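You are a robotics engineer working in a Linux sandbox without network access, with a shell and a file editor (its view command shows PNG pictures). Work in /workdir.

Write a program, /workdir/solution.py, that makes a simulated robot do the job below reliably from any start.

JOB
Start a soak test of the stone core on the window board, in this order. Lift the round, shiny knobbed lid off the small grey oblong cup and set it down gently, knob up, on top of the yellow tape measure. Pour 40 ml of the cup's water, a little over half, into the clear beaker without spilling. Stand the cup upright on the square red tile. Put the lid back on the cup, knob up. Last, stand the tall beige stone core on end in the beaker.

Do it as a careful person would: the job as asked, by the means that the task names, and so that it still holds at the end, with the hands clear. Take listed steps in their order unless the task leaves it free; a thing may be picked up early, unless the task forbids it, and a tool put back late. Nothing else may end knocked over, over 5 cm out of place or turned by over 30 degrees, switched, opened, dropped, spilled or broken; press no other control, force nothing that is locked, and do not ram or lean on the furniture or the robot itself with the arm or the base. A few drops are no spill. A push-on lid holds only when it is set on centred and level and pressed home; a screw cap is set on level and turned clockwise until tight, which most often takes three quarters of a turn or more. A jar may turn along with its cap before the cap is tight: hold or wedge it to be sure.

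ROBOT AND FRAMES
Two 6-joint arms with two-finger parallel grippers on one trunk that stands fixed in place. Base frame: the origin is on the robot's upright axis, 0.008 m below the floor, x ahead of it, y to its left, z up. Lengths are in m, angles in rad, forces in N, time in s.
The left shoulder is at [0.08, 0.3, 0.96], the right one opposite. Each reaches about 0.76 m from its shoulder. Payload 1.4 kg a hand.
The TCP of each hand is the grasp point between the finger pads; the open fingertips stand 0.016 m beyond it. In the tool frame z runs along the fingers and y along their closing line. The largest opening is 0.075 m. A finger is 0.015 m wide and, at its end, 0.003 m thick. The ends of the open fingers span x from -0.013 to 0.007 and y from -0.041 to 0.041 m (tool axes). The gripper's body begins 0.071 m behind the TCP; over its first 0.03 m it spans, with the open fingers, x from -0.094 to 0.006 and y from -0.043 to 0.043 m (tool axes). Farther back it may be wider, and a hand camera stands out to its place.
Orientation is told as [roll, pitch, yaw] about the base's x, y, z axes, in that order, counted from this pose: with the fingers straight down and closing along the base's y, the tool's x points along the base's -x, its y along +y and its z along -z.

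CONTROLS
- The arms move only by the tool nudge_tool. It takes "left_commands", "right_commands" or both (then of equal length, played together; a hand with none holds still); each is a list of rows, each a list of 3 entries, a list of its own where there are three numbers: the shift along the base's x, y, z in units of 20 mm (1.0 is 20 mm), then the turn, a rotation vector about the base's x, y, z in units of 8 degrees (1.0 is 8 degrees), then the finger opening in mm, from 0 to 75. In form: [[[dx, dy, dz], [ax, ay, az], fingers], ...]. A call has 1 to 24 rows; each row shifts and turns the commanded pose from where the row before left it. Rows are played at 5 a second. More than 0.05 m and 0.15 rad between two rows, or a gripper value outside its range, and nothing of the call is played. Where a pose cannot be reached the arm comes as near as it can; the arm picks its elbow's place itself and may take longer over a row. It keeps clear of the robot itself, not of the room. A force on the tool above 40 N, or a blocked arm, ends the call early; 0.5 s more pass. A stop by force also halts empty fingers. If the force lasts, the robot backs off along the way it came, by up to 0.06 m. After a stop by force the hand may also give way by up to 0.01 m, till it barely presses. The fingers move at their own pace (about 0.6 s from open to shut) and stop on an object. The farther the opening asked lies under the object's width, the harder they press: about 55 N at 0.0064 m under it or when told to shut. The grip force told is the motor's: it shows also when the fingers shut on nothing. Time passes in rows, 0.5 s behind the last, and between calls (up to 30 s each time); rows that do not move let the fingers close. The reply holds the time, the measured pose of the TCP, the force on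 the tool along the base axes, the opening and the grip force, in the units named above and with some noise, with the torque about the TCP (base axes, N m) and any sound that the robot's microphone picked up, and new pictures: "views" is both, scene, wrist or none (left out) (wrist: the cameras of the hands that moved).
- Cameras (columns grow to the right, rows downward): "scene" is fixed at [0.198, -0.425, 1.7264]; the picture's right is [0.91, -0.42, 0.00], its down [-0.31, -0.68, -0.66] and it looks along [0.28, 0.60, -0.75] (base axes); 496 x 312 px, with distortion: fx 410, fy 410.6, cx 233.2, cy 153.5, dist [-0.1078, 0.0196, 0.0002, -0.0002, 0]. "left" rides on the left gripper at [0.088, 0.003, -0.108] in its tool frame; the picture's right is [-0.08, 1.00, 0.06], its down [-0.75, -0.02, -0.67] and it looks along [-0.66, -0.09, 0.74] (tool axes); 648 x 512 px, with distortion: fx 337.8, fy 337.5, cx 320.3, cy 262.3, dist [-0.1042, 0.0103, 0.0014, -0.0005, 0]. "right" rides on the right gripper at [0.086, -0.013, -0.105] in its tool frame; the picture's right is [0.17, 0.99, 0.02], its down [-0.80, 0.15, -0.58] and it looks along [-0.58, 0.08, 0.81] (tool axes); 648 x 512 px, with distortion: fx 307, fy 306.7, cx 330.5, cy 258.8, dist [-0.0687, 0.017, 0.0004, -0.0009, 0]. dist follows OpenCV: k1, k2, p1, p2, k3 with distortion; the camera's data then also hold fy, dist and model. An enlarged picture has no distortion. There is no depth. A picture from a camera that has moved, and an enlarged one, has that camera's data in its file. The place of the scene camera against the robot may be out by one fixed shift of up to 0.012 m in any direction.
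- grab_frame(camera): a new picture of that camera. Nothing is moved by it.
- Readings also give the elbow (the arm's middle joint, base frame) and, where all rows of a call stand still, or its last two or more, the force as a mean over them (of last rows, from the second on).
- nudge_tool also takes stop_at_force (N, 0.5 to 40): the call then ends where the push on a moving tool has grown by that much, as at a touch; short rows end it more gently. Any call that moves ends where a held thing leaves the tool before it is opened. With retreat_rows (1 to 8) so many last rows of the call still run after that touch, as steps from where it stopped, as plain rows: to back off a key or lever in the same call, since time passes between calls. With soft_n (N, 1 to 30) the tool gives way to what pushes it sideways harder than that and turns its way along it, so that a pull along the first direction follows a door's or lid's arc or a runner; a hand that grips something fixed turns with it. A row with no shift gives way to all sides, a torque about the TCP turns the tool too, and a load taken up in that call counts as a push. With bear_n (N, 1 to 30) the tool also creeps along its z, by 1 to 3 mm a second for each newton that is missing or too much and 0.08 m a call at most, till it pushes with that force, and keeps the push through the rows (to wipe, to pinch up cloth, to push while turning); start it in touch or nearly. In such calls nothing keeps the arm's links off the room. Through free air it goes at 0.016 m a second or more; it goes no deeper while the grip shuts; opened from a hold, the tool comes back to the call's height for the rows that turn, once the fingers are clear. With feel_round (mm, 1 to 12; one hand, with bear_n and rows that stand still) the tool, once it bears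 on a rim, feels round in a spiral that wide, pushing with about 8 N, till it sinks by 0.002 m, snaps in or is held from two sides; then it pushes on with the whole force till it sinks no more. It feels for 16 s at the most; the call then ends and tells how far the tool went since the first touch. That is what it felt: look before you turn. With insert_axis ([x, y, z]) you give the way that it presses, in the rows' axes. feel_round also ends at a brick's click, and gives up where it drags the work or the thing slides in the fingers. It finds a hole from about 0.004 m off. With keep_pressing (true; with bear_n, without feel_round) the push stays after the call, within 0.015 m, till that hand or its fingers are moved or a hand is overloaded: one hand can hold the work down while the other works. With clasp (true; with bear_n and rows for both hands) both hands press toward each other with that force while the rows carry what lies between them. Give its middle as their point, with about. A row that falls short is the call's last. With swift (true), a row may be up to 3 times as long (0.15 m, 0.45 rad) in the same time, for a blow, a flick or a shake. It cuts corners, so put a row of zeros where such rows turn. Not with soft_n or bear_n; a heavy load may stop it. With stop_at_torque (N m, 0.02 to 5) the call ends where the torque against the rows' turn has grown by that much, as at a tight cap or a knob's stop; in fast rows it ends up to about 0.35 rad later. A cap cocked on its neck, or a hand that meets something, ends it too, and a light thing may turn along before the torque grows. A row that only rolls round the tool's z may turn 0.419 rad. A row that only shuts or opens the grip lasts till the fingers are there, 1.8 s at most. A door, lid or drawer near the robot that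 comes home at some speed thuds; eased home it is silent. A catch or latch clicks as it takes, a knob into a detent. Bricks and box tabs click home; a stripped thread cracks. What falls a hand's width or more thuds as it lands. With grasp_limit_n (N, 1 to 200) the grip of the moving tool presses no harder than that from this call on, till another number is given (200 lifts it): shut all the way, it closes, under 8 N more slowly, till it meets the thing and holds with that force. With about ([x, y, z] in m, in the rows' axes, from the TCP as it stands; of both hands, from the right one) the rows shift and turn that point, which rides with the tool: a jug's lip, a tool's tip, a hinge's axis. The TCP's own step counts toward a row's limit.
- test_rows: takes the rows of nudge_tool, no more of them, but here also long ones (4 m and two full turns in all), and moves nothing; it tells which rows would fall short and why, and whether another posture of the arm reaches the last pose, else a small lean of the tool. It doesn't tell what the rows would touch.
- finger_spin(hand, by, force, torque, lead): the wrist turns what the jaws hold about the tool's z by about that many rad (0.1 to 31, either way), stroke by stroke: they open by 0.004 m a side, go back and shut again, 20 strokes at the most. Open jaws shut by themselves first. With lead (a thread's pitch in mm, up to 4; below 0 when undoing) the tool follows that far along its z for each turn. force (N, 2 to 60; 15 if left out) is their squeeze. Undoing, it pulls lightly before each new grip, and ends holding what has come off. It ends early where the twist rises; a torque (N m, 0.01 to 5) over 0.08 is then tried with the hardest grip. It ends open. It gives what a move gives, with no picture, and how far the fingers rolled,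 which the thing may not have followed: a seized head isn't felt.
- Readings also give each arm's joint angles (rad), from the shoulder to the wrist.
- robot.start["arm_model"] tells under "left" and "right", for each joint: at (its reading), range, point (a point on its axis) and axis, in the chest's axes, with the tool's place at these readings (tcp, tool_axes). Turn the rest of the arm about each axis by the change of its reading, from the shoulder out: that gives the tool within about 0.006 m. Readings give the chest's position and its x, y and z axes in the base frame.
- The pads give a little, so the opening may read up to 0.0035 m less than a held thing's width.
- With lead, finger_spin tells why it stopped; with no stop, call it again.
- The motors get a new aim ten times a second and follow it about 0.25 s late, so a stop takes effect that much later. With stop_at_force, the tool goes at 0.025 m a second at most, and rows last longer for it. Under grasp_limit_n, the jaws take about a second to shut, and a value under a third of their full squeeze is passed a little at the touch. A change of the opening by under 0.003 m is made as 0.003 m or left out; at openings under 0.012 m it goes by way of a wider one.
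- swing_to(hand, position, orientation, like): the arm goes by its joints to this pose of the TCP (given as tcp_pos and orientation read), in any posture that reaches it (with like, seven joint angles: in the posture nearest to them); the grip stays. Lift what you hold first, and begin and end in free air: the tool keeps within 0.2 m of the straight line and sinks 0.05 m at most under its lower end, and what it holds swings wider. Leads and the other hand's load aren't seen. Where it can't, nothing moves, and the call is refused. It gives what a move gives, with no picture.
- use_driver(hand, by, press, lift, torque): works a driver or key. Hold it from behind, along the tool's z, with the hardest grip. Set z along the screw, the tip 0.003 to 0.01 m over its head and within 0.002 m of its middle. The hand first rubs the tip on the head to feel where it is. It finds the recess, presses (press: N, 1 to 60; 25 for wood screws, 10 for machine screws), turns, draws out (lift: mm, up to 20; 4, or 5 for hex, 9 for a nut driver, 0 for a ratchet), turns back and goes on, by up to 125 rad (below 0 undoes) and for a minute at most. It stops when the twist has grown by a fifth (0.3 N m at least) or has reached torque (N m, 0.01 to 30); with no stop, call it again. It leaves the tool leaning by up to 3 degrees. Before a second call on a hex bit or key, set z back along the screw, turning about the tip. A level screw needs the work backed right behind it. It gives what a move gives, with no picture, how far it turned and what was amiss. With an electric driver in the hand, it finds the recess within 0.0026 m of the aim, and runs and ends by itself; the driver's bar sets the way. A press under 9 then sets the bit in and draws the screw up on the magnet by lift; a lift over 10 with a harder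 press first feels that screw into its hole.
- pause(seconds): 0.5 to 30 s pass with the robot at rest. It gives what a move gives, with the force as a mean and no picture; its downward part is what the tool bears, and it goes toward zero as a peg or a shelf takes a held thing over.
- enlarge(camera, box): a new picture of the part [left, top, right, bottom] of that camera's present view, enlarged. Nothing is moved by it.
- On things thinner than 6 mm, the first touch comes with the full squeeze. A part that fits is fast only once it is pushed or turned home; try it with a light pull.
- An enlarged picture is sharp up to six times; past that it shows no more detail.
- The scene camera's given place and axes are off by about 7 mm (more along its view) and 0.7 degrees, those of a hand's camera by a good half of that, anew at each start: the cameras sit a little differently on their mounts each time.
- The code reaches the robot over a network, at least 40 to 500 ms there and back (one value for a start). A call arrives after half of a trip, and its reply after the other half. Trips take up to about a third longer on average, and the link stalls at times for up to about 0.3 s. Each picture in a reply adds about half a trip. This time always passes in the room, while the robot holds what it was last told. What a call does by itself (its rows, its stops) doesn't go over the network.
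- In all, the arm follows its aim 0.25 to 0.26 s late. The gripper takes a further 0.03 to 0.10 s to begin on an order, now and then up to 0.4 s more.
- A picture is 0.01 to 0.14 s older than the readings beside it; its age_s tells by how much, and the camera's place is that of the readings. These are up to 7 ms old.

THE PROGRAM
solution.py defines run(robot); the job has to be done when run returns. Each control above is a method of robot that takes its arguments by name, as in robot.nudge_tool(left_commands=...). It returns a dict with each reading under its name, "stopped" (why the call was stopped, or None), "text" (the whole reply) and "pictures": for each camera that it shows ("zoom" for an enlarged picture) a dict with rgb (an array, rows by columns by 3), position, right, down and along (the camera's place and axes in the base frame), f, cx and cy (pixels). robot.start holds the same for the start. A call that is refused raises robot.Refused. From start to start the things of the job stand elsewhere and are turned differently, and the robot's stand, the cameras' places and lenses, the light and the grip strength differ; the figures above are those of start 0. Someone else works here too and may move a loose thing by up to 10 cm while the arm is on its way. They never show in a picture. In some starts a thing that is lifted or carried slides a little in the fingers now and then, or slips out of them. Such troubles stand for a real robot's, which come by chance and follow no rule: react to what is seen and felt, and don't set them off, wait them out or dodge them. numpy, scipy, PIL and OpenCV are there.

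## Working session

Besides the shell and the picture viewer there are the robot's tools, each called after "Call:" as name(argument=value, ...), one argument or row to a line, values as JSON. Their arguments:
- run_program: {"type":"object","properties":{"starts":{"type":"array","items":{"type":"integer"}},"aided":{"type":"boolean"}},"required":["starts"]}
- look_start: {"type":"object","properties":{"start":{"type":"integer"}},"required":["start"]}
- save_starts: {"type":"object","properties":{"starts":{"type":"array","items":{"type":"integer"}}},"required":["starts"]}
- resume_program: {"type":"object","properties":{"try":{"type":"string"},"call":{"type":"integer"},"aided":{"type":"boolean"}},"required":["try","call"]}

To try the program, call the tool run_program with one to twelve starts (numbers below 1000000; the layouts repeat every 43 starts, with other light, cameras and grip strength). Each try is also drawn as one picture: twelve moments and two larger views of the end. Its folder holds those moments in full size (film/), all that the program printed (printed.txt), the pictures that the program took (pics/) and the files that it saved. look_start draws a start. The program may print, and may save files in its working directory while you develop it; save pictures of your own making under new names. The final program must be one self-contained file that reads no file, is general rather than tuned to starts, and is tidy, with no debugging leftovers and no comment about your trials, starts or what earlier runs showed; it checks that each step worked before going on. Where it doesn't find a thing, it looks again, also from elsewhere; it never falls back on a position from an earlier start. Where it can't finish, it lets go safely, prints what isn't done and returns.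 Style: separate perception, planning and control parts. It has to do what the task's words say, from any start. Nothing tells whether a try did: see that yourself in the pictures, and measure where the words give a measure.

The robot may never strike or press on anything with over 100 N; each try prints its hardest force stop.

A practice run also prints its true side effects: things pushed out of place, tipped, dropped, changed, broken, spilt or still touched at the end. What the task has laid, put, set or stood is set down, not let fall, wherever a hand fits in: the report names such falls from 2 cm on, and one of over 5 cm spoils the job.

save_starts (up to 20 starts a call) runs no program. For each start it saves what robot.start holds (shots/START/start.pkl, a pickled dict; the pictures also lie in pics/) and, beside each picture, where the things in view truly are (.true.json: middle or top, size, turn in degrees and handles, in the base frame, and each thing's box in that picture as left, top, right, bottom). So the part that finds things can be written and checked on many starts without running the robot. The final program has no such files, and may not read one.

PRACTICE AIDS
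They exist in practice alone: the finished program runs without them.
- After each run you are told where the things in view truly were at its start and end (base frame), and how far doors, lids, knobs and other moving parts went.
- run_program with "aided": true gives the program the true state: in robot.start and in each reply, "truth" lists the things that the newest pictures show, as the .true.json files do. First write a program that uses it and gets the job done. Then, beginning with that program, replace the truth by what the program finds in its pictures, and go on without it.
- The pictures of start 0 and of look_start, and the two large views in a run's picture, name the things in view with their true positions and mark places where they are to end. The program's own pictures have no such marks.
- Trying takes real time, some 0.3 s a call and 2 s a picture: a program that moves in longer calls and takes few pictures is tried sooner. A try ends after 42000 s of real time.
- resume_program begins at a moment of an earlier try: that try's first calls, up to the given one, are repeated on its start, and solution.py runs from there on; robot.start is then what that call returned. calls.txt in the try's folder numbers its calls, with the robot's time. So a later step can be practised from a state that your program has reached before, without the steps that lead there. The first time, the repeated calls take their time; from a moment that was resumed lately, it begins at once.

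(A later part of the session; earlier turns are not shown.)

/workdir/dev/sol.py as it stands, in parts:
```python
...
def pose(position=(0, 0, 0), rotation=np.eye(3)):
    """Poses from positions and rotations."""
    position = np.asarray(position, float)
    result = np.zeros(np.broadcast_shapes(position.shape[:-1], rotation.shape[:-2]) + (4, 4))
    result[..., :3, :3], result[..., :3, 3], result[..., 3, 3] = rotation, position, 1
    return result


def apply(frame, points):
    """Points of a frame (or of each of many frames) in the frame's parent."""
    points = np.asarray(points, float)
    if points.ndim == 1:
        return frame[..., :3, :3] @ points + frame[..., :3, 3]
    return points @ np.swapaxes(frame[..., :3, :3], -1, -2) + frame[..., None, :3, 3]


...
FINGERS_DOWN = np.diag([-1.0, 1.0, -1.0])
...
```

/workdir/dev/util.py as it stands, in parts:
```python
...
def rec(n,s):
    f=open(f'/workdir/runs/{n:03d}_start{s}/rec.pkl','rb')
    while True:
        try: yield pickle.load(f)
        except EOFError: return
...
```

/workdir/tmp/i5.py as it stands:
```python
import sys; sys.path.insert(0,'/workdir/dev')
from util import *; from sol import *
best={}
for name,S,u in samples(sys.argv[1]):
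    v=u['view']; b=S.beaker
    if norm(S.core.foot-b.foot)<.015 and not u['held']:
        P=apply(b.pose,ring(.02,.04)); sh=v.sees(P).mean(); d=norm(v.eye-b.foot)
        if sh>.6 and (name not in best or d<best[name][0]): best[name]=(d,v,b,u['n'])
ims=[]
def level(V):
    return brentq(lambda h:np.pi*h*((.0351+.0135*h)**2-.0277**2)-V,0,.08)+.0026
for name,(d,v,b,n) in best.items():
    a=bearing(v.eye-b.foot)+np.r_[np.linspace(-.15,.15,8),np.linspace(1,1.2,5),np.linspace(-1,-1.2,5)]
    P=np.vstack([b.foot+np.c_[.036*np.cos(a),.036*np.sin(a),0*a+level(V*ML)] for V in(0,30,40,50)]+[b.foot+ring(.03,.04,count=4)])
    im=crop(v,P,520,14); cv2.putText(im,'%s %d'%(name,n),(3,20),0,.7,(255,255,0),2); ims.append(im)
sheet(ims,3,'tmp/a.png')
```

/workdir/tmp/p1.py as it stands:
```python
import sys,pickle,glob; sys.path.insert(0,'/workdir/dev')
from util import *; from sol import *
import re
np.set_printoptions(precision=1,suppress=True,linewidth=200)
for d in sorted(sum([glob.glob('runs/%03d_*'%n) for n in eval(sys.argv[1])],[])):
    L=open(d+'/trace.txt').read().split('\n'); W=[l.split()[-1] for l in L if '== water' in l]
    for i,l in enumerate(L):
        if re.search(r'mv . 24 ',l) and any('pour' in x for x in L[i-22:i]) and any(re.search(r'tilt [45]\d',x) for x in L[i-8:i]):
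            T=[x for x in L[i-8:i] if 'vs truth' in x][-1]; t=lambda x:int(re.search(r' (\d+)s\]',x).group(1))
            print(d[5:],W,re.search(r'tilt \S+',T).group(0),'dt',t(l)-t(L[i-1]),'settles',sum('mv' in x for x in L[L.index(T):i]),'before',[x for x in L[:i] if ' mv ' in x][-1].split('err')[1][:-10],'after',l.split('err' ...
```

```bash
cd /workdir && cat > tmp/m1.py <<'E'
"""true slides of held things in the tool frame, from the aided runs' records"""
import sys,pickle,glob; sys.path.insert(0,'/workdir/dev')
from util import *; from sol import *
np.set_printoptions(precision=0,suppress=True,linewidth=200)
W={'plug':.019,'gauging cup':.058,'stone core':.055}
for d in sorted(glob.glob('runs/0[12]*/rec.pkl')):
    if int(d[5:8])<int(sys.argv[1]) or d[5:8] in('018','019'): continue
    f=open(d,'rb'); n=-1; last={}; out=[]
    while True:
        try: name,k,r=pickle.load(f)
        except Exception: break
        if name=='joints': continue
        n+=1
        if name!='nudge_tool': continue
        side='left' if 'left_commands' in k else 'right'
        if k[side+'_commands'][-1][2]>0: last={}; continue
        T=pose(r[side+'_tcp_pos'],Rotation.from_euler('xyz',r[side+'_orientation']).as_matrix()@FINGERS_DOWN)
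        c=[t for t in r.get('truth') or [] if t['name'] in W and norm(t['centre']-T[:3,3])<.09]
        if 'left the tool' in (r['stopped'] or ''): out.append('%d OUT %s'%(n,list(last)[:1])); continue
        for t in c:
            if last and t['name'] not in last: continue
            if not last and t is not min(c,key=lambda t:abs(W[t['name']]-r[side+'_opening'])): continue
            p=apply(inv(T),np.array(t['centre']))
            if t['name'] in last and norm(p-last[t['name']][0])>.0045: out.append('%d %s %s t%d>%d'%(n,t['name'][-4:],T[:3,:3]@(p-last[t['name']][0])*1000,last[t['name']][1],t['tilt']))
            last[t['name']]=p,t['tilt']
    if out: print(d[5:-8],*out,sep=' | ')
E
python3 tmp/m1.py 10 | cut -c1-260
```

```text
010_start19 | 27 plug [ 1. -6.  1.] t0>0 | 53  cup [-0. -9.  3.] t3>3 | 93 core [11.  2.  1.] t2>5 | 95 core [-8. -7.  4.] t5>7 | 99 core [  2. -13.   7.] t8>5 | 101 core [-4. 10. -5.] t5>7 | 106 core [ 1. -8.  3.] t7>6 | 108 core [-1. 10. -3.] t6>7 | 119 core
010_start2 | 44 OUT ['gauging cup']
010_start27 | 50  cup [ 1. -5.  5.] t0>1 | 72 plug [ 4. -2.  3.] t0>0 | 89 core [ 2. -4. -2.] t0>1 | 91 OUT ['stone core'] | 103 OUT ['stone core'] | 116 core [ 4. -6.  0.] t0>1 | 118 core [ 2.  3. -4.] t1>8 | 134 core [5. 0. 1.] t7>37
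010_start7 | 93 core [3. 2. 3.] t1>1 | 104 core [-4.  3.  0.] t8>16 | 110 core [-4.  3.  1.] t11>16 | 116 core [-9.  3.  2.] t9>19 | 122 core [-10.   3.   4.] t16>20 | 126 core [ 1. -0. -6.] t22>63
011_start2 | 48 OUT ['gauging cup'] | 64  cup [1. 1. 5.] t0>3 | 105 OUT ['stone core']
011_start27 | 48  cup [1. 1. 5.] t0>1 | 52  cup [ 2. -5.  0.] t1>1 | 74 plug [ 5. -2.  2.] t0>4 | 95 core [7. 4. 6.] t2>0 | 97 core [-5. -5. -0.] t0>0
011_start8 | 71  cup [-6. -2. -2.] t0>1 | 92  cup [ 24.  -0. -26.] t0>1 | 94 OUT ['gauging cup'] | 157 core [0. 4. 5.] t1>0
012_start23 | 95 plug [ -2.  -2. -29.] t0>0 | 166 core [4. 8. 9.] t1>0 | 168 core [-4. -7. -3.] t0>0
012_start5 | 26 plug [5. 2. 1.] t1>1 | 28 plug [-3. -6.  0.] t1>0 | 53  cup [10. -6.  2.] t0>0 | 73  cup [ 12.  -2. -15.] t1>11 | 75  cup [-3. -8.  0.] t11>11 | 93  cup [-1.  6. -0.] t0>0 | 97  cup [ 6.  0. -0.] t0>0 | 119 plug [ 6. -4.  2.] t0>0 | 139 core [-
013_start26 | 47  cup [10.  5.  2.] t1>0
013_start3 | 50  cup [-3. -9.  7.] t0>0
014_start17 | 81  cup [4. 2. 5.] t0>0
014_start2 | 74 OUT ['plug']
014_start26 | 47  cup [11.  7. -2.] t0>2 | 67  cup [ 5. -8.  1.] t0>0 | 69  cup [ 1.  4. -0.] t0>1 | 71  cup [ 1. -9. -0.] t1>0 | 94 OUT ['plug'] | 106 OUT ['plug'] | 121 plug [ 3. -5.  0.] t0>0 | 123 plug [ 1. -5. -0.] t0>1 | 139 core [-3.  0. -4.] t0>0 | 144
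014_start29 | 39 plug [ 1. -4. -2.] t1>1
014_start3 | 54  cup [-3. -9.  6.] t1>1 | 78  cup [-1. -5. -4.] t2>2 | 80  cup [-2.  6.  1.] t2>0 | 82  cup [ 2. -5. -0.] t0>0 | 107 plug [ 3. -7.  2.] t0>0 | 123 core [-3. -2. -3.] t0>0 | 128 core [-4. -9.  4.] t0>1 | 131 core [-1.  5. -2.] t1>0
014_start8 | 57  cup [-6.  1. -2.] t0>0 | 107 OUT ['plug'] | 145 core [ 4.  3. -5.] t0>3
014_start9 | 77 OUT ['plug']
016_start11 | 147 core [ 2. -4.  1.] t1>1
016_start12 | 30 plug [-0. 10.  4.] t0>1 | 57  cup [-7.  5.  2.] t1>5 | 61  cup [3. 6. 1.] t1>5 | 104 core [ 4. -3. -3.] t1>0 | 106 core [7. 5. 4.] t0>15
016_start27 | 56  cup [ 3. -3. -2.] t1>1 | 58  cup [-1.  0.  6.] t1>1
016_start29 | 64  cup [0. 0. 5.] t1>5 | 116 core [-4.  3. -1.] t1>0 | 118 core [11. -8.  3.] t0>14 | 121 core [-5.  5. -4.] t15>0 | 140 core [ 3. -1.  5.] t0>0
016_start32 | 30 plug [-5.  1.  1.] t0>0 | 86  cup [-1. -6.  7.] t1>2 | 116 plug [ 3. -4.  3.] t0>1 | 135 core [-2. -1. -4.] t0>0 | 140 core [-0. -4.  6.] t1>4
016_start5 | 29 plug [ 1. -8.  3.] t0>1 | 31 plug [ 1.  6. -2.] t1>0 | 56  cup [10. -6.  3.] t0>0 | 81  cup [-8.  1. -2.] t1>1 | 85  cup [ 6. -0. -0.] t1>1 | 110 plug [ 5. -5.  1.] t0>0 | 132 core [-5. -6.  3.] t0>6 | 135 core [ 0.  6. -1.] t5>1
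016_start6 | 41 plug [-0. -4. -1.] t0>1 | 63 plug [ 1. -6. -0.] t6>5 | 65 plug [-2.  5.  3.] t5>8 | 69 plug [ 1. -5. -0.] t8>6 | 71 plug [-2.  5.  1.] t6>6 | 73 plug [-2. -5.  1.] t6>8 | 93 plug [ 3. -3. -1.] t8>6
016_start9 | 112 core [-1. -0. -6.] t19>5
017_start0 | 30 plug [1. 4. 3.] t0>0 | 87  cup [2. 7. 2.] t0>0 | 97  cup [ 1. -4.  2.] t62>0 | 189 core [3. 3. 5.] t0>6
017_start1 | 59  cup [-12.   3.  -1.] t1>2 | 84  cup [-0.  5.  1.] t1>1 | 143 core [-3.  6.  1.] t0>0
017_start14 | 55  cup [-3.  7.  5.] t0>1 | 65  cup [ 4. -1.  3.] t63>1 | 68  cup [1. 4. 3.] t1>1 | 92 plug [-3. 11.  3.] t1>1 | 115 core [ 3. -4. -2.] t1>2 | 117 core [ 0. 11.  7.] t2>2
017_start4 | 53  cup [ 6.  8. 11.] t0>0 | 56  cup [-2.  3. -6.] t0>43 | 64  cup [ 4.  4. 11.] t63>1 | 65  cup [-1.  8. -1.] t1>1 | 90 plug [-4. 16.  1.] t1>1 | 112 core [-4.  3.  1.] t1>0 | 114 core [1. 6. 1.] t0>1
017_start6 | 87  cup [3. 5. 3.] t1>1 | 97  cup [ 1. -9.  1.] t64>1 | 98  cup [-3.  2.  2.] t1>1 | 125 plug [-3.  5.  1.] t1>0 | 167 core [-3.  3.  2.] t1>4
020_start15 | 61  cup [-5.  0. -3.] t0>1 | 86  cup [-5. -1. -1.] t0>1 | 92  cup [-1.  1. -7.] t56>1 | 137 OUT ['stone core'] | 155 core [-1. -5.  3.] t0>1 | 157 core [ 0.  5. -1.] t1>1 | 161 core [-0. -0. -5.] t0>0
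020_start18 | 117 core [-1.  1. -7.] t4>1
020_start20 | 57  cup [-7.  3.  5.] t0>1 | 60  cup [-1.  3. -6.] t1>45 | 63  cup [-3.  4.  5.] t57>0 | 66  cup [0. 3. 4.] t1>0
020_start22 | 60  cup [7. 8. 7.] t1>1 | 64  cup [ 2.  3. -3.] t1>46 | 67  cup [-2.  1.  5.] t55>2 | 99 plug [ 3.  5. -1.] t0>1 | 120 core [ 7.  2. -1.] t2>1 | 122 core [ 1. -2.  4.] t1>10
020_start24 | 65  cup [-2.  2. -4.] t56>1 | 115 core [1. 4. 3.] t1>4 | 117 core [-2. -4. -1.] t4>1
020_start57 | 57  cup [-6.  2.  4.] t2>2 | 60  cup [ 0.  4. -4.] t1>45 | 64  cup [-0.  6. -1.] t1>1 | 90 plug [-3.  6.  2.] t0>0 | 92 plug [1. 6. 0.] t0>0 | 109 core [ 4. -5. -3.] t0>0 | 111 core [-2.  6.  7.] t0>1
021_start21 | 55  cup [2. 9. 3.] t1>3 | 62  cup [-2.  5.  0.] t4>4 | 94  cup [-2.  5. -0.] t4>4 | 119 plug [-3.  8.  0.] t1>1 | 143 core [ 1. 12.  2.] t1>1 | 146 core [ 0. -3. -5.] t1>0
021_start25 | 32 plug [ 2. -8.  2.] t0>0 | 34 plug [-1.  5. -1.] t0>0 | 57  cup [ 6. 10. -8.] t1>1 | 59  cup [ 1. -5.  2.] t1>1 | 60  cup [ 4. -2. -3.] t1>44 | 63  cup [-3.  6. -3.] t54>3 | 64  cup [ -2. -10.   6.] t3>6 | 66  cup [-5.  3. -1.] t6>1 | 112 core 
021_start28 | 60  cup [11. -6.  1.] t0>0 | 84  cup [2. 2. 6.] t0>4 | 141 core [-1. -2. -5.] t12>1
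021_start31 | 65  cup [ 2.  3. -3.] t56>1 | 118 core [5. 3. 6.] t0>0 | 120 core [-4. -5. -3.] t0>0
021_start56 | 53 core [-0. -1.  5.] t1>0
021_start62 | 57  cup [-8. -7.  4.] t0>1 | 59  cup [-1.  4.  1.] t1>1 | 60  cup [  2.  -1. -11.] t1>45 | 65  cup [-4. 11.  5.] t56>1 | 66  cup [ 6. -1. -0.] t1>1 | 91 plug [ 4. -5.  2.] t0>0 | 118 core [-7. -7.  6.] t1>1 | 120 core [ 2.  8. -4.] t1>0
021_start66 | 61 plug [-1. -2. -4.] t0>0 | 62 plug [ -1.  -1. -28.] t0>0 | 95  cup [-1.  3. -6.] t54>2 | 140 core [-2. -2. -4.] t0>0 | 143 OUT ['stone core']
023_start112 | 30 plug [-0. -7. -0.] t1>1 | 32 plug [1. 5. 1.] t1>1 | 49  cup [11.  6.  2.] t0>1 | 70  cup [  4. -12.   1.] t0>0 | 72  cup [-0.  5. -0.] t0>0 | 73  cup [ 1. -6.  1.] t0>44 | 76  cup [-3.  4. -7.] t56>0 | 77  cup [  2. -12.   1.] t0>0 | 79  cup 
023_start88 | 54  cup [-0.  5.  1.] t1>0 | 57  cup [-2.  1. -5.] t0>45 | 104 OUT ['stone core']
023_start89 | 54  cup [-0. -6.  6.] t0>1 | 79  cup [-2. -7.  4.] t0>1 | 101  cup [-0. -4. -3.] t0>45 | 104  cup [-3.  5. -2.] t55>1 | 131 plug [ 3. -8.  2.] t0>0 | 152 core [-5. -8.  5.] t0>1 | 155 core [-2.  5. -9.] t1>0
023_start91 | 32 plug [ 2. -7.  2.] t0>1 | 34 plug [ 1.  6. -0.] t1>0 | 60  cup [ 9. -6.  2.] t0>1 | 84  cup [-7. -6.  2.] t1>0 | 87  cup [ 2. -4. -7.] t1>47 | 90  cup [-2.  8. -0.] t58>1 | 91  cup [4. 8. 5.] t1>1 | 93  cup [-4. -6. -6.] t1>1 | 118 plug [ 5. -
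023_start93 | 117 core [1. 4. 2.] t0>0
023_start94 | 56  cup [ 11.  15. -30.] t0>1 | 77  cup [-5.  1.  0.] t1>1 | 103 OUT ['gauging cup']
023_start95 | 61  cup [ 1. -1. -4.] t57>1 | 108 core [2. 3. 3.] t0>15
023_start97 | 92  cup [-2. -2.  4.] t0>4 | 94  cup [ 1.  3. -3.] t4>1 | 95  cup [-1. -3. -5.] t1>47 | 98  cup [ 1.  4. -3.] t57>0 | 171 core [-2. -4.  3.] t1>4 | 190 core [1. 0. 5.] t1>1
```

```bash
cd /workdir && export OMP_NUM_THREADS=1; (python3 tmp/s1.py 23 "[88,89,91,93]" & python3 tmp/s1.py 23 "[94,95,97,112]"; wait); python3 tmp/i5.py "23_*"; python3 tmp/p1.py "[23]"; for s in 89 97; do grep -B7 -A3 "TROUBLE in take" runs/023_start$s/trace.txt | cut -c1-170; done
```

```text
88 147 38
89 171 47
91 171 40
93 139 35
94 186 59
95 129 35
97 197 48
112 151 40
023_start112 ['72.1', '30.2'] tilt 43.8/44 dt 6 settles 0 before  [ 0.6 -2.2 -0.5] [-0.5 -0.1  0.2] after  [ 1.9 -1.1  0.8] [ 0.2 -0.4  0.3]
023_start88 ['72.1', '31.7'] tilt 44.9/45 dt 6 settles 0 before  [-0.3  0.4  1.3] [ 0.1 -0.1  0.1] after  [0.5 1.7 5.1] [ 0.4 -0.7 -0.2]
023_start89 ['72.1', '32.5'] tilt 44.4/45 dt 6 settles 0 before  [ 0.1 -0.8  0.4] [-0.4 -0.1  0.3] after  [1.8 0.  2.7] [-0.1 -0.3  0.2]
023_start91 ['71.3', '30.2'] tilt 46.8/47 dt 6 settles 0 before  [-1.4 -0.4  2.3] [-0.3  0.2  0. ] after  [ 0.   1.6 -5.7] [0.6 0.5 0. ]
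023_start93 ['70.6', '31.7'] tilt 46.7/47 dt 6 settles 0 before  [-0.8 -0.5  0.7] [-0.5 -0.  -0.1] after  [ 1.6 -0.8 -0.5] [-0.1 -0.4 -0.2]
023_start95 ['72.9', '33.2'] tilt 46.1/47 dt 6 settles 0 before  [-0.9  0.5  1.3] [-0.6  0.1  0.2] after  [ 1.1  0.4 -1.5] [0.2 0.1 0.1]
023_start97 ['71.3', '33.2'] tilt 46.7/47 dt 5 settles 0 before  [ 1.1 -0.2  1. ] [-0.5 -0.4 -0. ] after  [ 1.5 -1.  -2. ] [-0.1 -0.3 -0. ]
[64 107s]      vs truth cup [-11  -4   4] core [-13  -6   4] beak [-11  -4   4] tile [-10  -5   3]
[65 107s] == water 72.1
[65 107s] >> left take cup cpu 21
[66 111s] !! TRUE MOVE test beaker [0.42, 0.247, 0.92] [0.425, 0.181, 0.92] 0
[66 111s]    mv l 11 at [481 262 987] err [-0.3 -0.7  1.9] [-0.3  0.1 -0.3] open 73.7
[67 111s]    look +cup 100/87 [ 1.   2.  -0.8] ?beak 52/21 [-1.9 -8.5 -0.8] +tile 79/89 [-0.6  2.1  0.2]
[67 111s]      vs truth cup [-10  -2   3] tile [-11  -4   3]
[67 111s] !! TROUBLE in take there is no room for the hand at the cup
[67 111s] >> left back_off cpu 22
[68 113s]    mv l 5 at [ 474  244 1003] err [-1.4 -1.4  0.8] [-0.4  0.2 -0.2] open 73.7
[69 116s]    mv l 11 at [ 354  275 1026] err [-0.7 -0.8  0.5] [-0.1  0.1  0.1] open 73.7
[71 110s]      vs truth lid [-3 -1  2] cup [-2 -2  2] tape [-4 -2  2] core [-1 -1  2] beak [-2 -1  1]
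[72 110s] == water 71.3
[73 115s]    mv r 17 at [ 200 -450 1060] err [0.1 0.5 0.3] [-0.1  0.1 -0.1] open 74.2
[73 115s] >> left take cup cpu 21
[74 119s]    mv l 19 at [493 -24 960] err [-0.5 -1.2  2.4] [-0.2 -0.  -0.1] open 74.2
[75 119s]    look ?lid 80/37 [2.9 1.5 0.5] +cup 100/75 [ 2.2 -1.5 -0.6] +tape 100/67 [8.4 4.5 0.3] +core 60/94 [ 6.3 -0.9 -0.1] +beak 30/56 [4.6 2.1 0.6]
[75 119s]      vs truth cup [-1 -3  2] tape [-3 -1  2] core [-1 -1  2] beak [-2 -1  1]
[75 119s] !! TROUBLE in take there is no room for the hand at the cup
[75 119s] >> left back_off cpu 22
[76 122s]    mv l 8 at [427 -19 984] err [ 0.9 -0.8 -2.6] [ 0.3  0.1 -0.1] open 74.2
[77 122s]    look +cup 100/84 [10.9  0.2 -0.6] +tape 100/71 [1.6 0.1 1.2] +core 73/94 [ 4.8 -1.4 -1. ] +beak 31/59 [15.5  4.4 -0.5]
```

View /workdir/tmp/a.png

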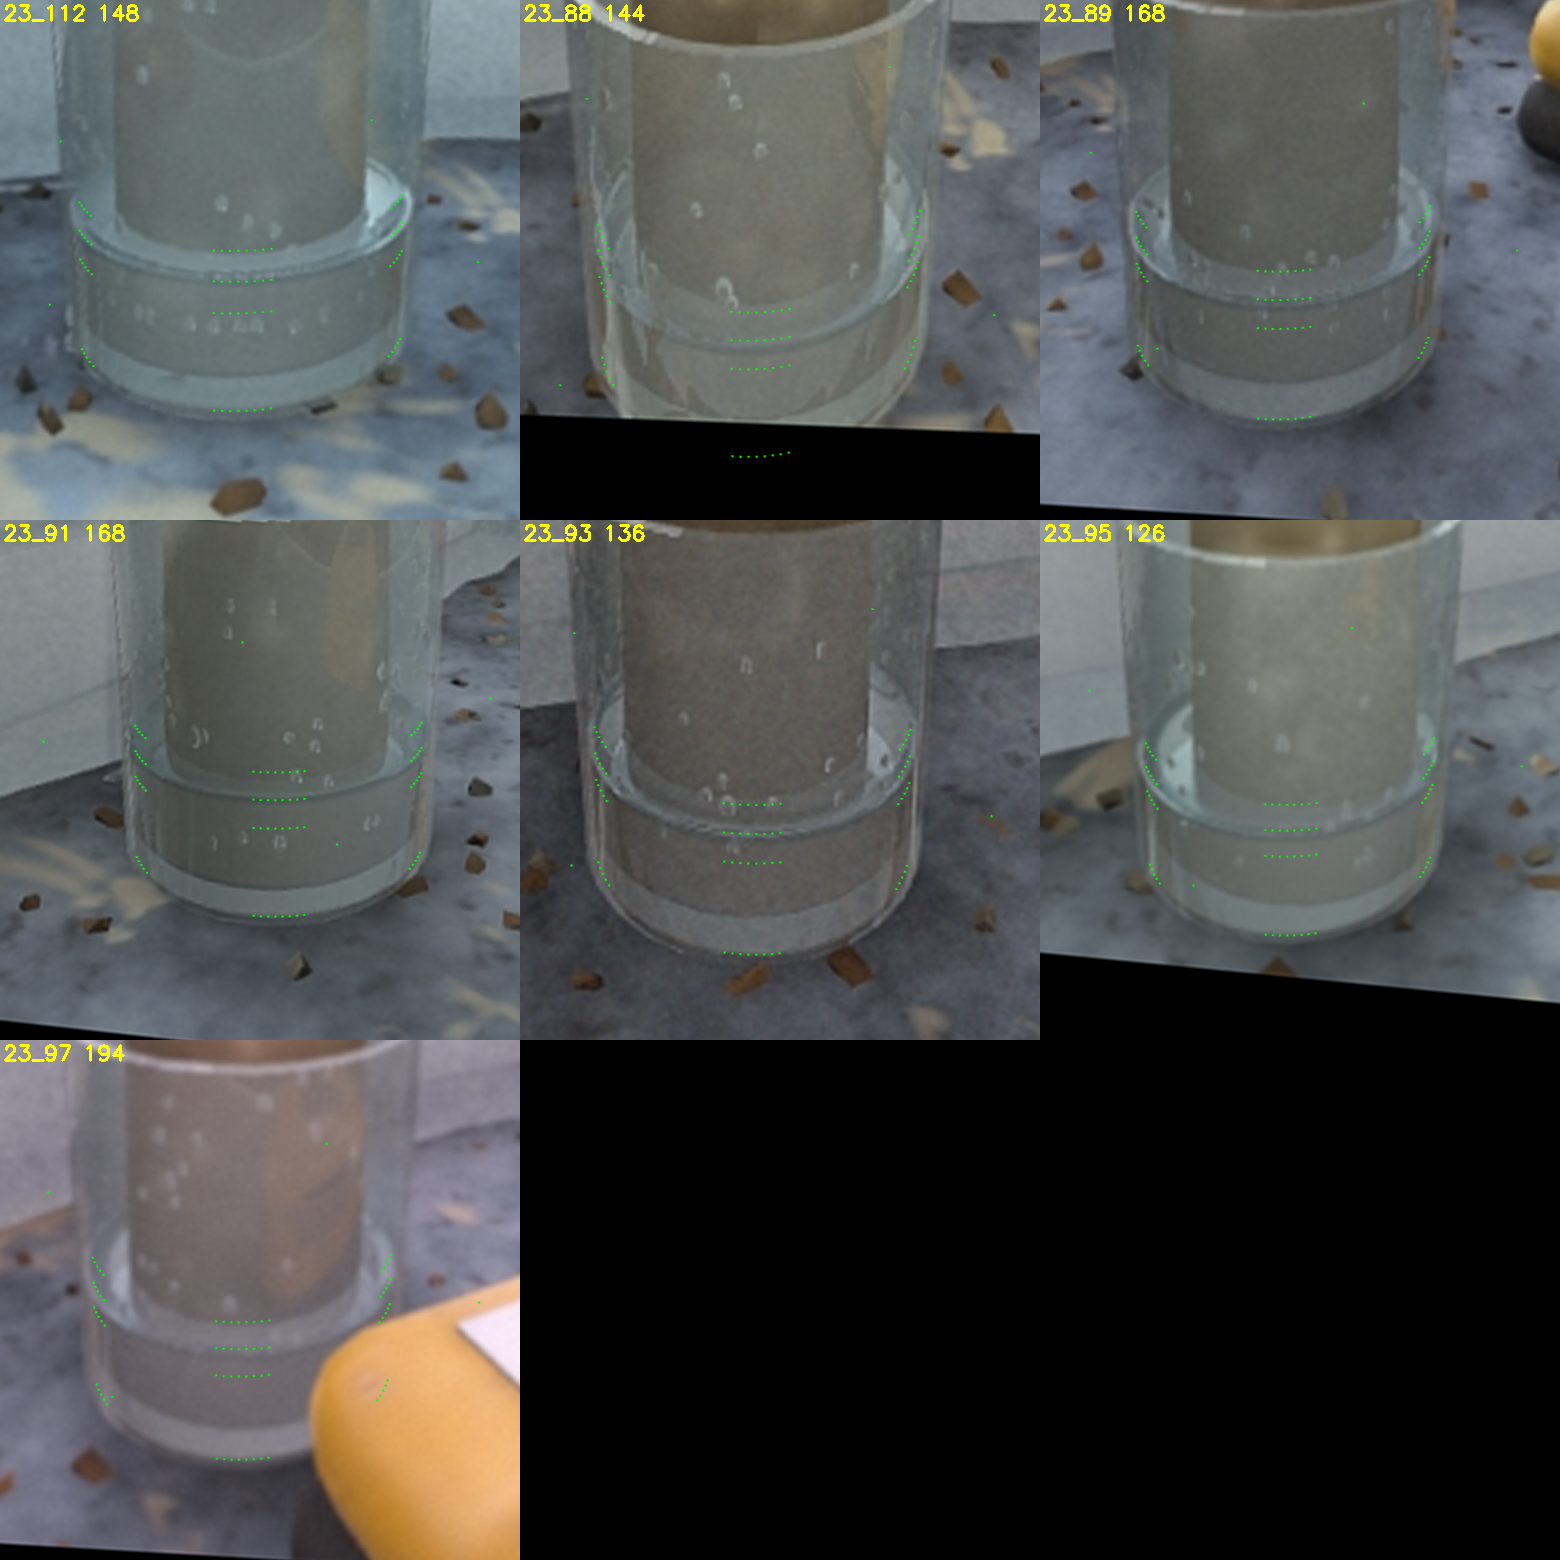

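```bash
cd /workdir && awk '{n=substr($1,2)+0} n>=75&&n<=91' runs/023_start97/trace.txt | cut -c1-170; echo; awk '{n=substr($1,2)+0} n>=104&&n<=126' runs/023_start95/trace.txt | grep -v ">>" | cut -c1-150
```

```text
[75 119s]    look ?lid 80/37 [2.9 1.5 0.5] +cup 100/75 [ 2.2 -1.5 -0.6] +tape 100/67 [8.4 4.5 0.3] +core 60/94 [ 6.3 -0.9 -0.1] +beak 30/56 [4.6 2.1 0.6]
[75 119s]      vs truth cup [-1 -3  2] tape [-3 -1  2] core [-1 -1  2] beak [-2 -1  1]
[75 119s] !! TROUBLE in take there is no room for the hand at the cup
[75 119s] >> left back_off cpu 22
[76 122s]    mv l 8 at [427 -19 984] err [ 0.9 -0.8 -2.6] [ 0.3  0.1 -0.1] open 74.2
[77 122s]    look +cup 100/84 [10.9  0.2 -0.6] +tape 100/71 [1.6 0.1 1.2] +core 73/94 [ 4.8 -1.4 -1. ] +beak 31/59 [15.5  4.4 -0.5]
[77 122s]      vs truth cup [ 1 -2  2] tape [-3 -1  3] core [-1 -1  1] beak [-2 -1  1]
[78 124s]    mv l 6 at [ 477   72 1021] err [ 0.3  0.1 -0.3] [-0.1 -0.  -0. ] open 74.2
[79 124s]    look +cup 100/66 [-2.7 -0.8 -0.5] +tape 47/96 [-2.  -0.3 -0.4] +core 62/98 [-1.3 -0.3 -1.6] +beak 75/83 [ 0.8 -0.6 -0.4] .tile 25/96 [-0.1 -0.4 -0. ]
[79 124s]      vs truth lid [-3 -1  1] cup [-1 -3  2] tape [-4 -1  1] core [-1 -2  1] beak [-1 -1  1]
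[79 124s] == move left cup to tile pitch 70 cost 5.6
[79 124s] >> left take cup cpu 24
[80 127s]    mv l 6 at [511 -27 960] err [1.2 1.3 2. ] [-0.1  0.1 -0.2] open 74.2
[81 127s]      align True [-0.2  0.6 -0.3] [0.1 0.  0. ]
[81 127s]    look +lid 100/55 [13.3  5.4  1.3] +cup 100/79 [ 0.6 -0.  -0.6] +tape 95/64 [9.7 3.7 0.3] +core 40/87 [ 5.1 -1.2 -0. ] .beak 26/62 [0.4 1.2 0.2]
[81 127s]      vs truth lid [-2 -2  3] cup [-1 -3  2] tape [-2 -2  2] core [-1 -2  2]
[82 130s]    mv l 8 at [577 -30 937] err [-0.5 -0.1  2.3] [-0.4 -0.2  0.1] open 74.2
[83 130s]      align False [0. 0. 0.] [0. 0. 0.]
[83 130s]    look +lid 31/65 [0.7 2.4 0.3] +cup 100/93 [-0.8  1.1 -0.7] +tape 33/85 [15.9  8.7  1.4] .beak 26/68 [-1.1  1.3  0. ]
[83 130s]      vs truth lid [-2 -2  3] cup [-1 -2  2] tape [-2 -2  2]
[84 131s]    mv l 1 at [576 -29 936] err [0.9 1.3 2.1] [ 0.  -0.2  0.2] open 74.2
[85 132s]    mv l 1 at [576 -29 936] err [ 1.6  0.1 -1.2] [0.1 0.1 0.1] open 74.2
[86 133s]    mv l 1 at [576 -29 936] err [ 1.2 -0.2 -1.1] [0.2 0.2 0. ] open 59.0
[87 134s]    mv l 1 at [576 -29 936] err [ 1.8 -0.5  0.1] [-0.1 -0.1 -0. ] open 59.0
[88 135s]    mv l 5 at [576 -29 961] err [ 1.8 -0.8 -5.2] [ 0.1  0.2 -0.1] open 59.0
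[89 135s]      align False [0. 0. 0.] [0. 0. 0.]
[89 135s]    look H:cup 100/77 [-0.2 -0.2 -0.6][0.  0.4 0.8] .lid 23/32 [ 0.1  5.5 -0.3] +tape 42/83 [4.1 3.6 0.3] .beak 27/67 [-3.6 -0.2  0.6]
[89 135s]      vs truth tape [0 0 2] cup [-2  0  2] tilt 0.1/0
[90 138s]    mv l 9 at [ 576  -29 1044] err [ 1.9 -1.3 -3.1] [-0.2  0.  -0.1] open 59.0
[91 138s]      align False [0. 0. 0.] [0. 0. 0.]
[91 138s]    look H:cup 100/78 [-1.6 -1.   0.6][-0.4 -1.6 -0.8] .lid 20/56 [ 0.9  3.6 -0.1] +core 37/85 [0.2 1.3 0.1] +beak 44/79 [2.  2.4 0.3]
[91 138s]      vs truth core [-1  0  2] beak [-1  0  2] cup [-2 -1  1] tilt 0.3/0
[91 138s] >> left pour cpu 24
[91 138s] >> left inspect beaker cpu 24

[104 182s]    mv l 5 at [ 530 -160 1020] err [ 0.5  2.1 -9.3] [ 1.2  0.8 -0.4] open 55.2
[105 182s]      align False [0. 0. 0.] [0. 0. 0.]
[105 182s]    look H:core 62/97 [ 0.5 -0.2 -1.5][-0.1  0.2 -0.1]
[105 182s]      vs truth core [ 2  6 -1] tilt 1.5/1
[106 184s]    mv l 6 at [ 530 -160 1058] err [ 0.4  2.6 -2.1] [ 0.1  0.1 -0.4] open 55.2
[107 184s]      align False [0. 0. 0.] [0. 0. 0.]
[107 184s]    look H:core 62/97 [ 0.5 -0.2 -1.6][ 0.3  0.3 -0. ]
[107 184s]      vs truth core [ 2  6 -2] tilt 0.1/0
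[109 192s]    mv l 26 at [ 465  213 1022] err [-0.4  1.9 -3.2] [0.1 0.2 0.1] open 55.2
[110 192s]      align True [0.9 0.6 1.6] [-0.  -0.3  0.2]
[110 192s]    look H:core 61/97 [ 0.7 -0.2 -2.1][0.3 0.4 0. ] +beak 72/76 [ 0.3 -1.4  0. ]
[110 192s]      vs truth beak [1 2 0] core [-1  2 -3] tilt 15.0/15
[111 196s]    mv l 14 at [ 521  103 1108] err [-3.4 -0.7 -4.6] [ 0.1  0.8 -0.3] open 55.2
[112 197s]    mv l 3 at [ 521  103 1103] err [-1.9 -0.9 -2. ] [-0.   0.6 -0.2] open 55.2
[113 197s]      align False [0. 0. 0.] [0. 0. 0.]
[113 197s]    look H:core 62/97 [ 0.6 -0.2 -1.5][ 0.2  0.3 -0. ]
[113 197s]      vs truth core [ 2  5 -1] tilt 0.6/1
[114 198s]    mv l 1 at [ 521  103 1103] err [-0.1  1.3 -0.9] [0.1 0.  0.3] open 55.2
[115 200s]    mv l 6 at [ 521  103 1063] err [ 0.8  1.4 -1.9] [ 0.  -0.1  0.4] open 55.2
[116 200s]      align False [0. 0. 0.] [0. 0. 0.]
[116 200s]    look H:core 62/97 [ 0.6 -0.2 -1.4][ 0.2  0.3 -0. ]
[116 200s]      vs truth core [ 1  5 -1] tilt 0.1/0
[117 202s]    mv l 1 at [ 521  103 1063] err [-0.3  0.5 -2.4] [ 0.2  0.6 -0.2] open 55.2
[118 203s]    mv l 1 at [ 521  103 1063] err [ 0.3 -0.1  1.4] [ 0.1 -0.1  0.2] open 55.2
[119 205s]    mv l 7 at [ 521  103 1006] err [-1.2 -0.4 -1.7] [ 0.2 -0.1  0. ] open 55.2
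[120 205s]      align False [0. 0. 0.] [0. 0. 0.]
[120 205s]    look H:core 62/96 [ 0.6 -0.1 -1.9][-0.   0.5 -0. ] +beak 32/71 [0.1 2.8 0.1]
[120 205s]      vs truth beak [1 2 0] core [ 2  4 -1] tilt 0.2/0
[121 208s]    mv l 5 at [521 103 995] err [-0.6 -0.7  3.8] [-0.2 -0.9  0. ] open 55.2
[122 209s]    mv l 4 at [521 103 995] err [-0.2 -1.5  5.3] [-0.3 -1.2  0.1] open 55.2
[123 211s]    mv l 1 at [521 103 995] err [-1.2 -1.8  4.7] [-0.2 -1.2 -0. ] open 70.4
[124 213s]    mv l 8 at [ 456  127 1007] err [-0.1 -0.   0.2] [ 0.2  0.1 -0.3] open 70.4
[125 216s]    mv l 7 at [ 450  132 1024] err [-0.8 -0.4  0.1] [-0.1  0.1  0. ] open 70.4
[126 216s]      align True [-1.1 -0.7 -0.9] [-0.   0.3 -0.2]
[126 216s]    look +tape 32/97 [ 0.4 -0.2 -0.1] +core 100/81 [-5.1  0.9  0.5] +beak 73/78 [-0.7  2.   0.5]
[126 216s]      vs truth tape [0 3 0] core [-2  6 -1] beak [1 4 0]
```

```bash
cd /workdir && ls runs/021_start66 runs/011_start2; grep -l -i "side effects" -r runs/021_start66 runs/011_start2 2>/dev/null | head; diff <(cat tmp/src_021/*) <(cat src/*) | grep -c '^>'
```

```text
runs/011_start2:
calls.txt
film
film.png
pics
printed.txt
rec.pkl
solution.py
trace.txt

runs/021_start66:
calls.txt
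film
film.png
pics
printed.txt
rec.pkl
solution.py
trace.txt
61
```

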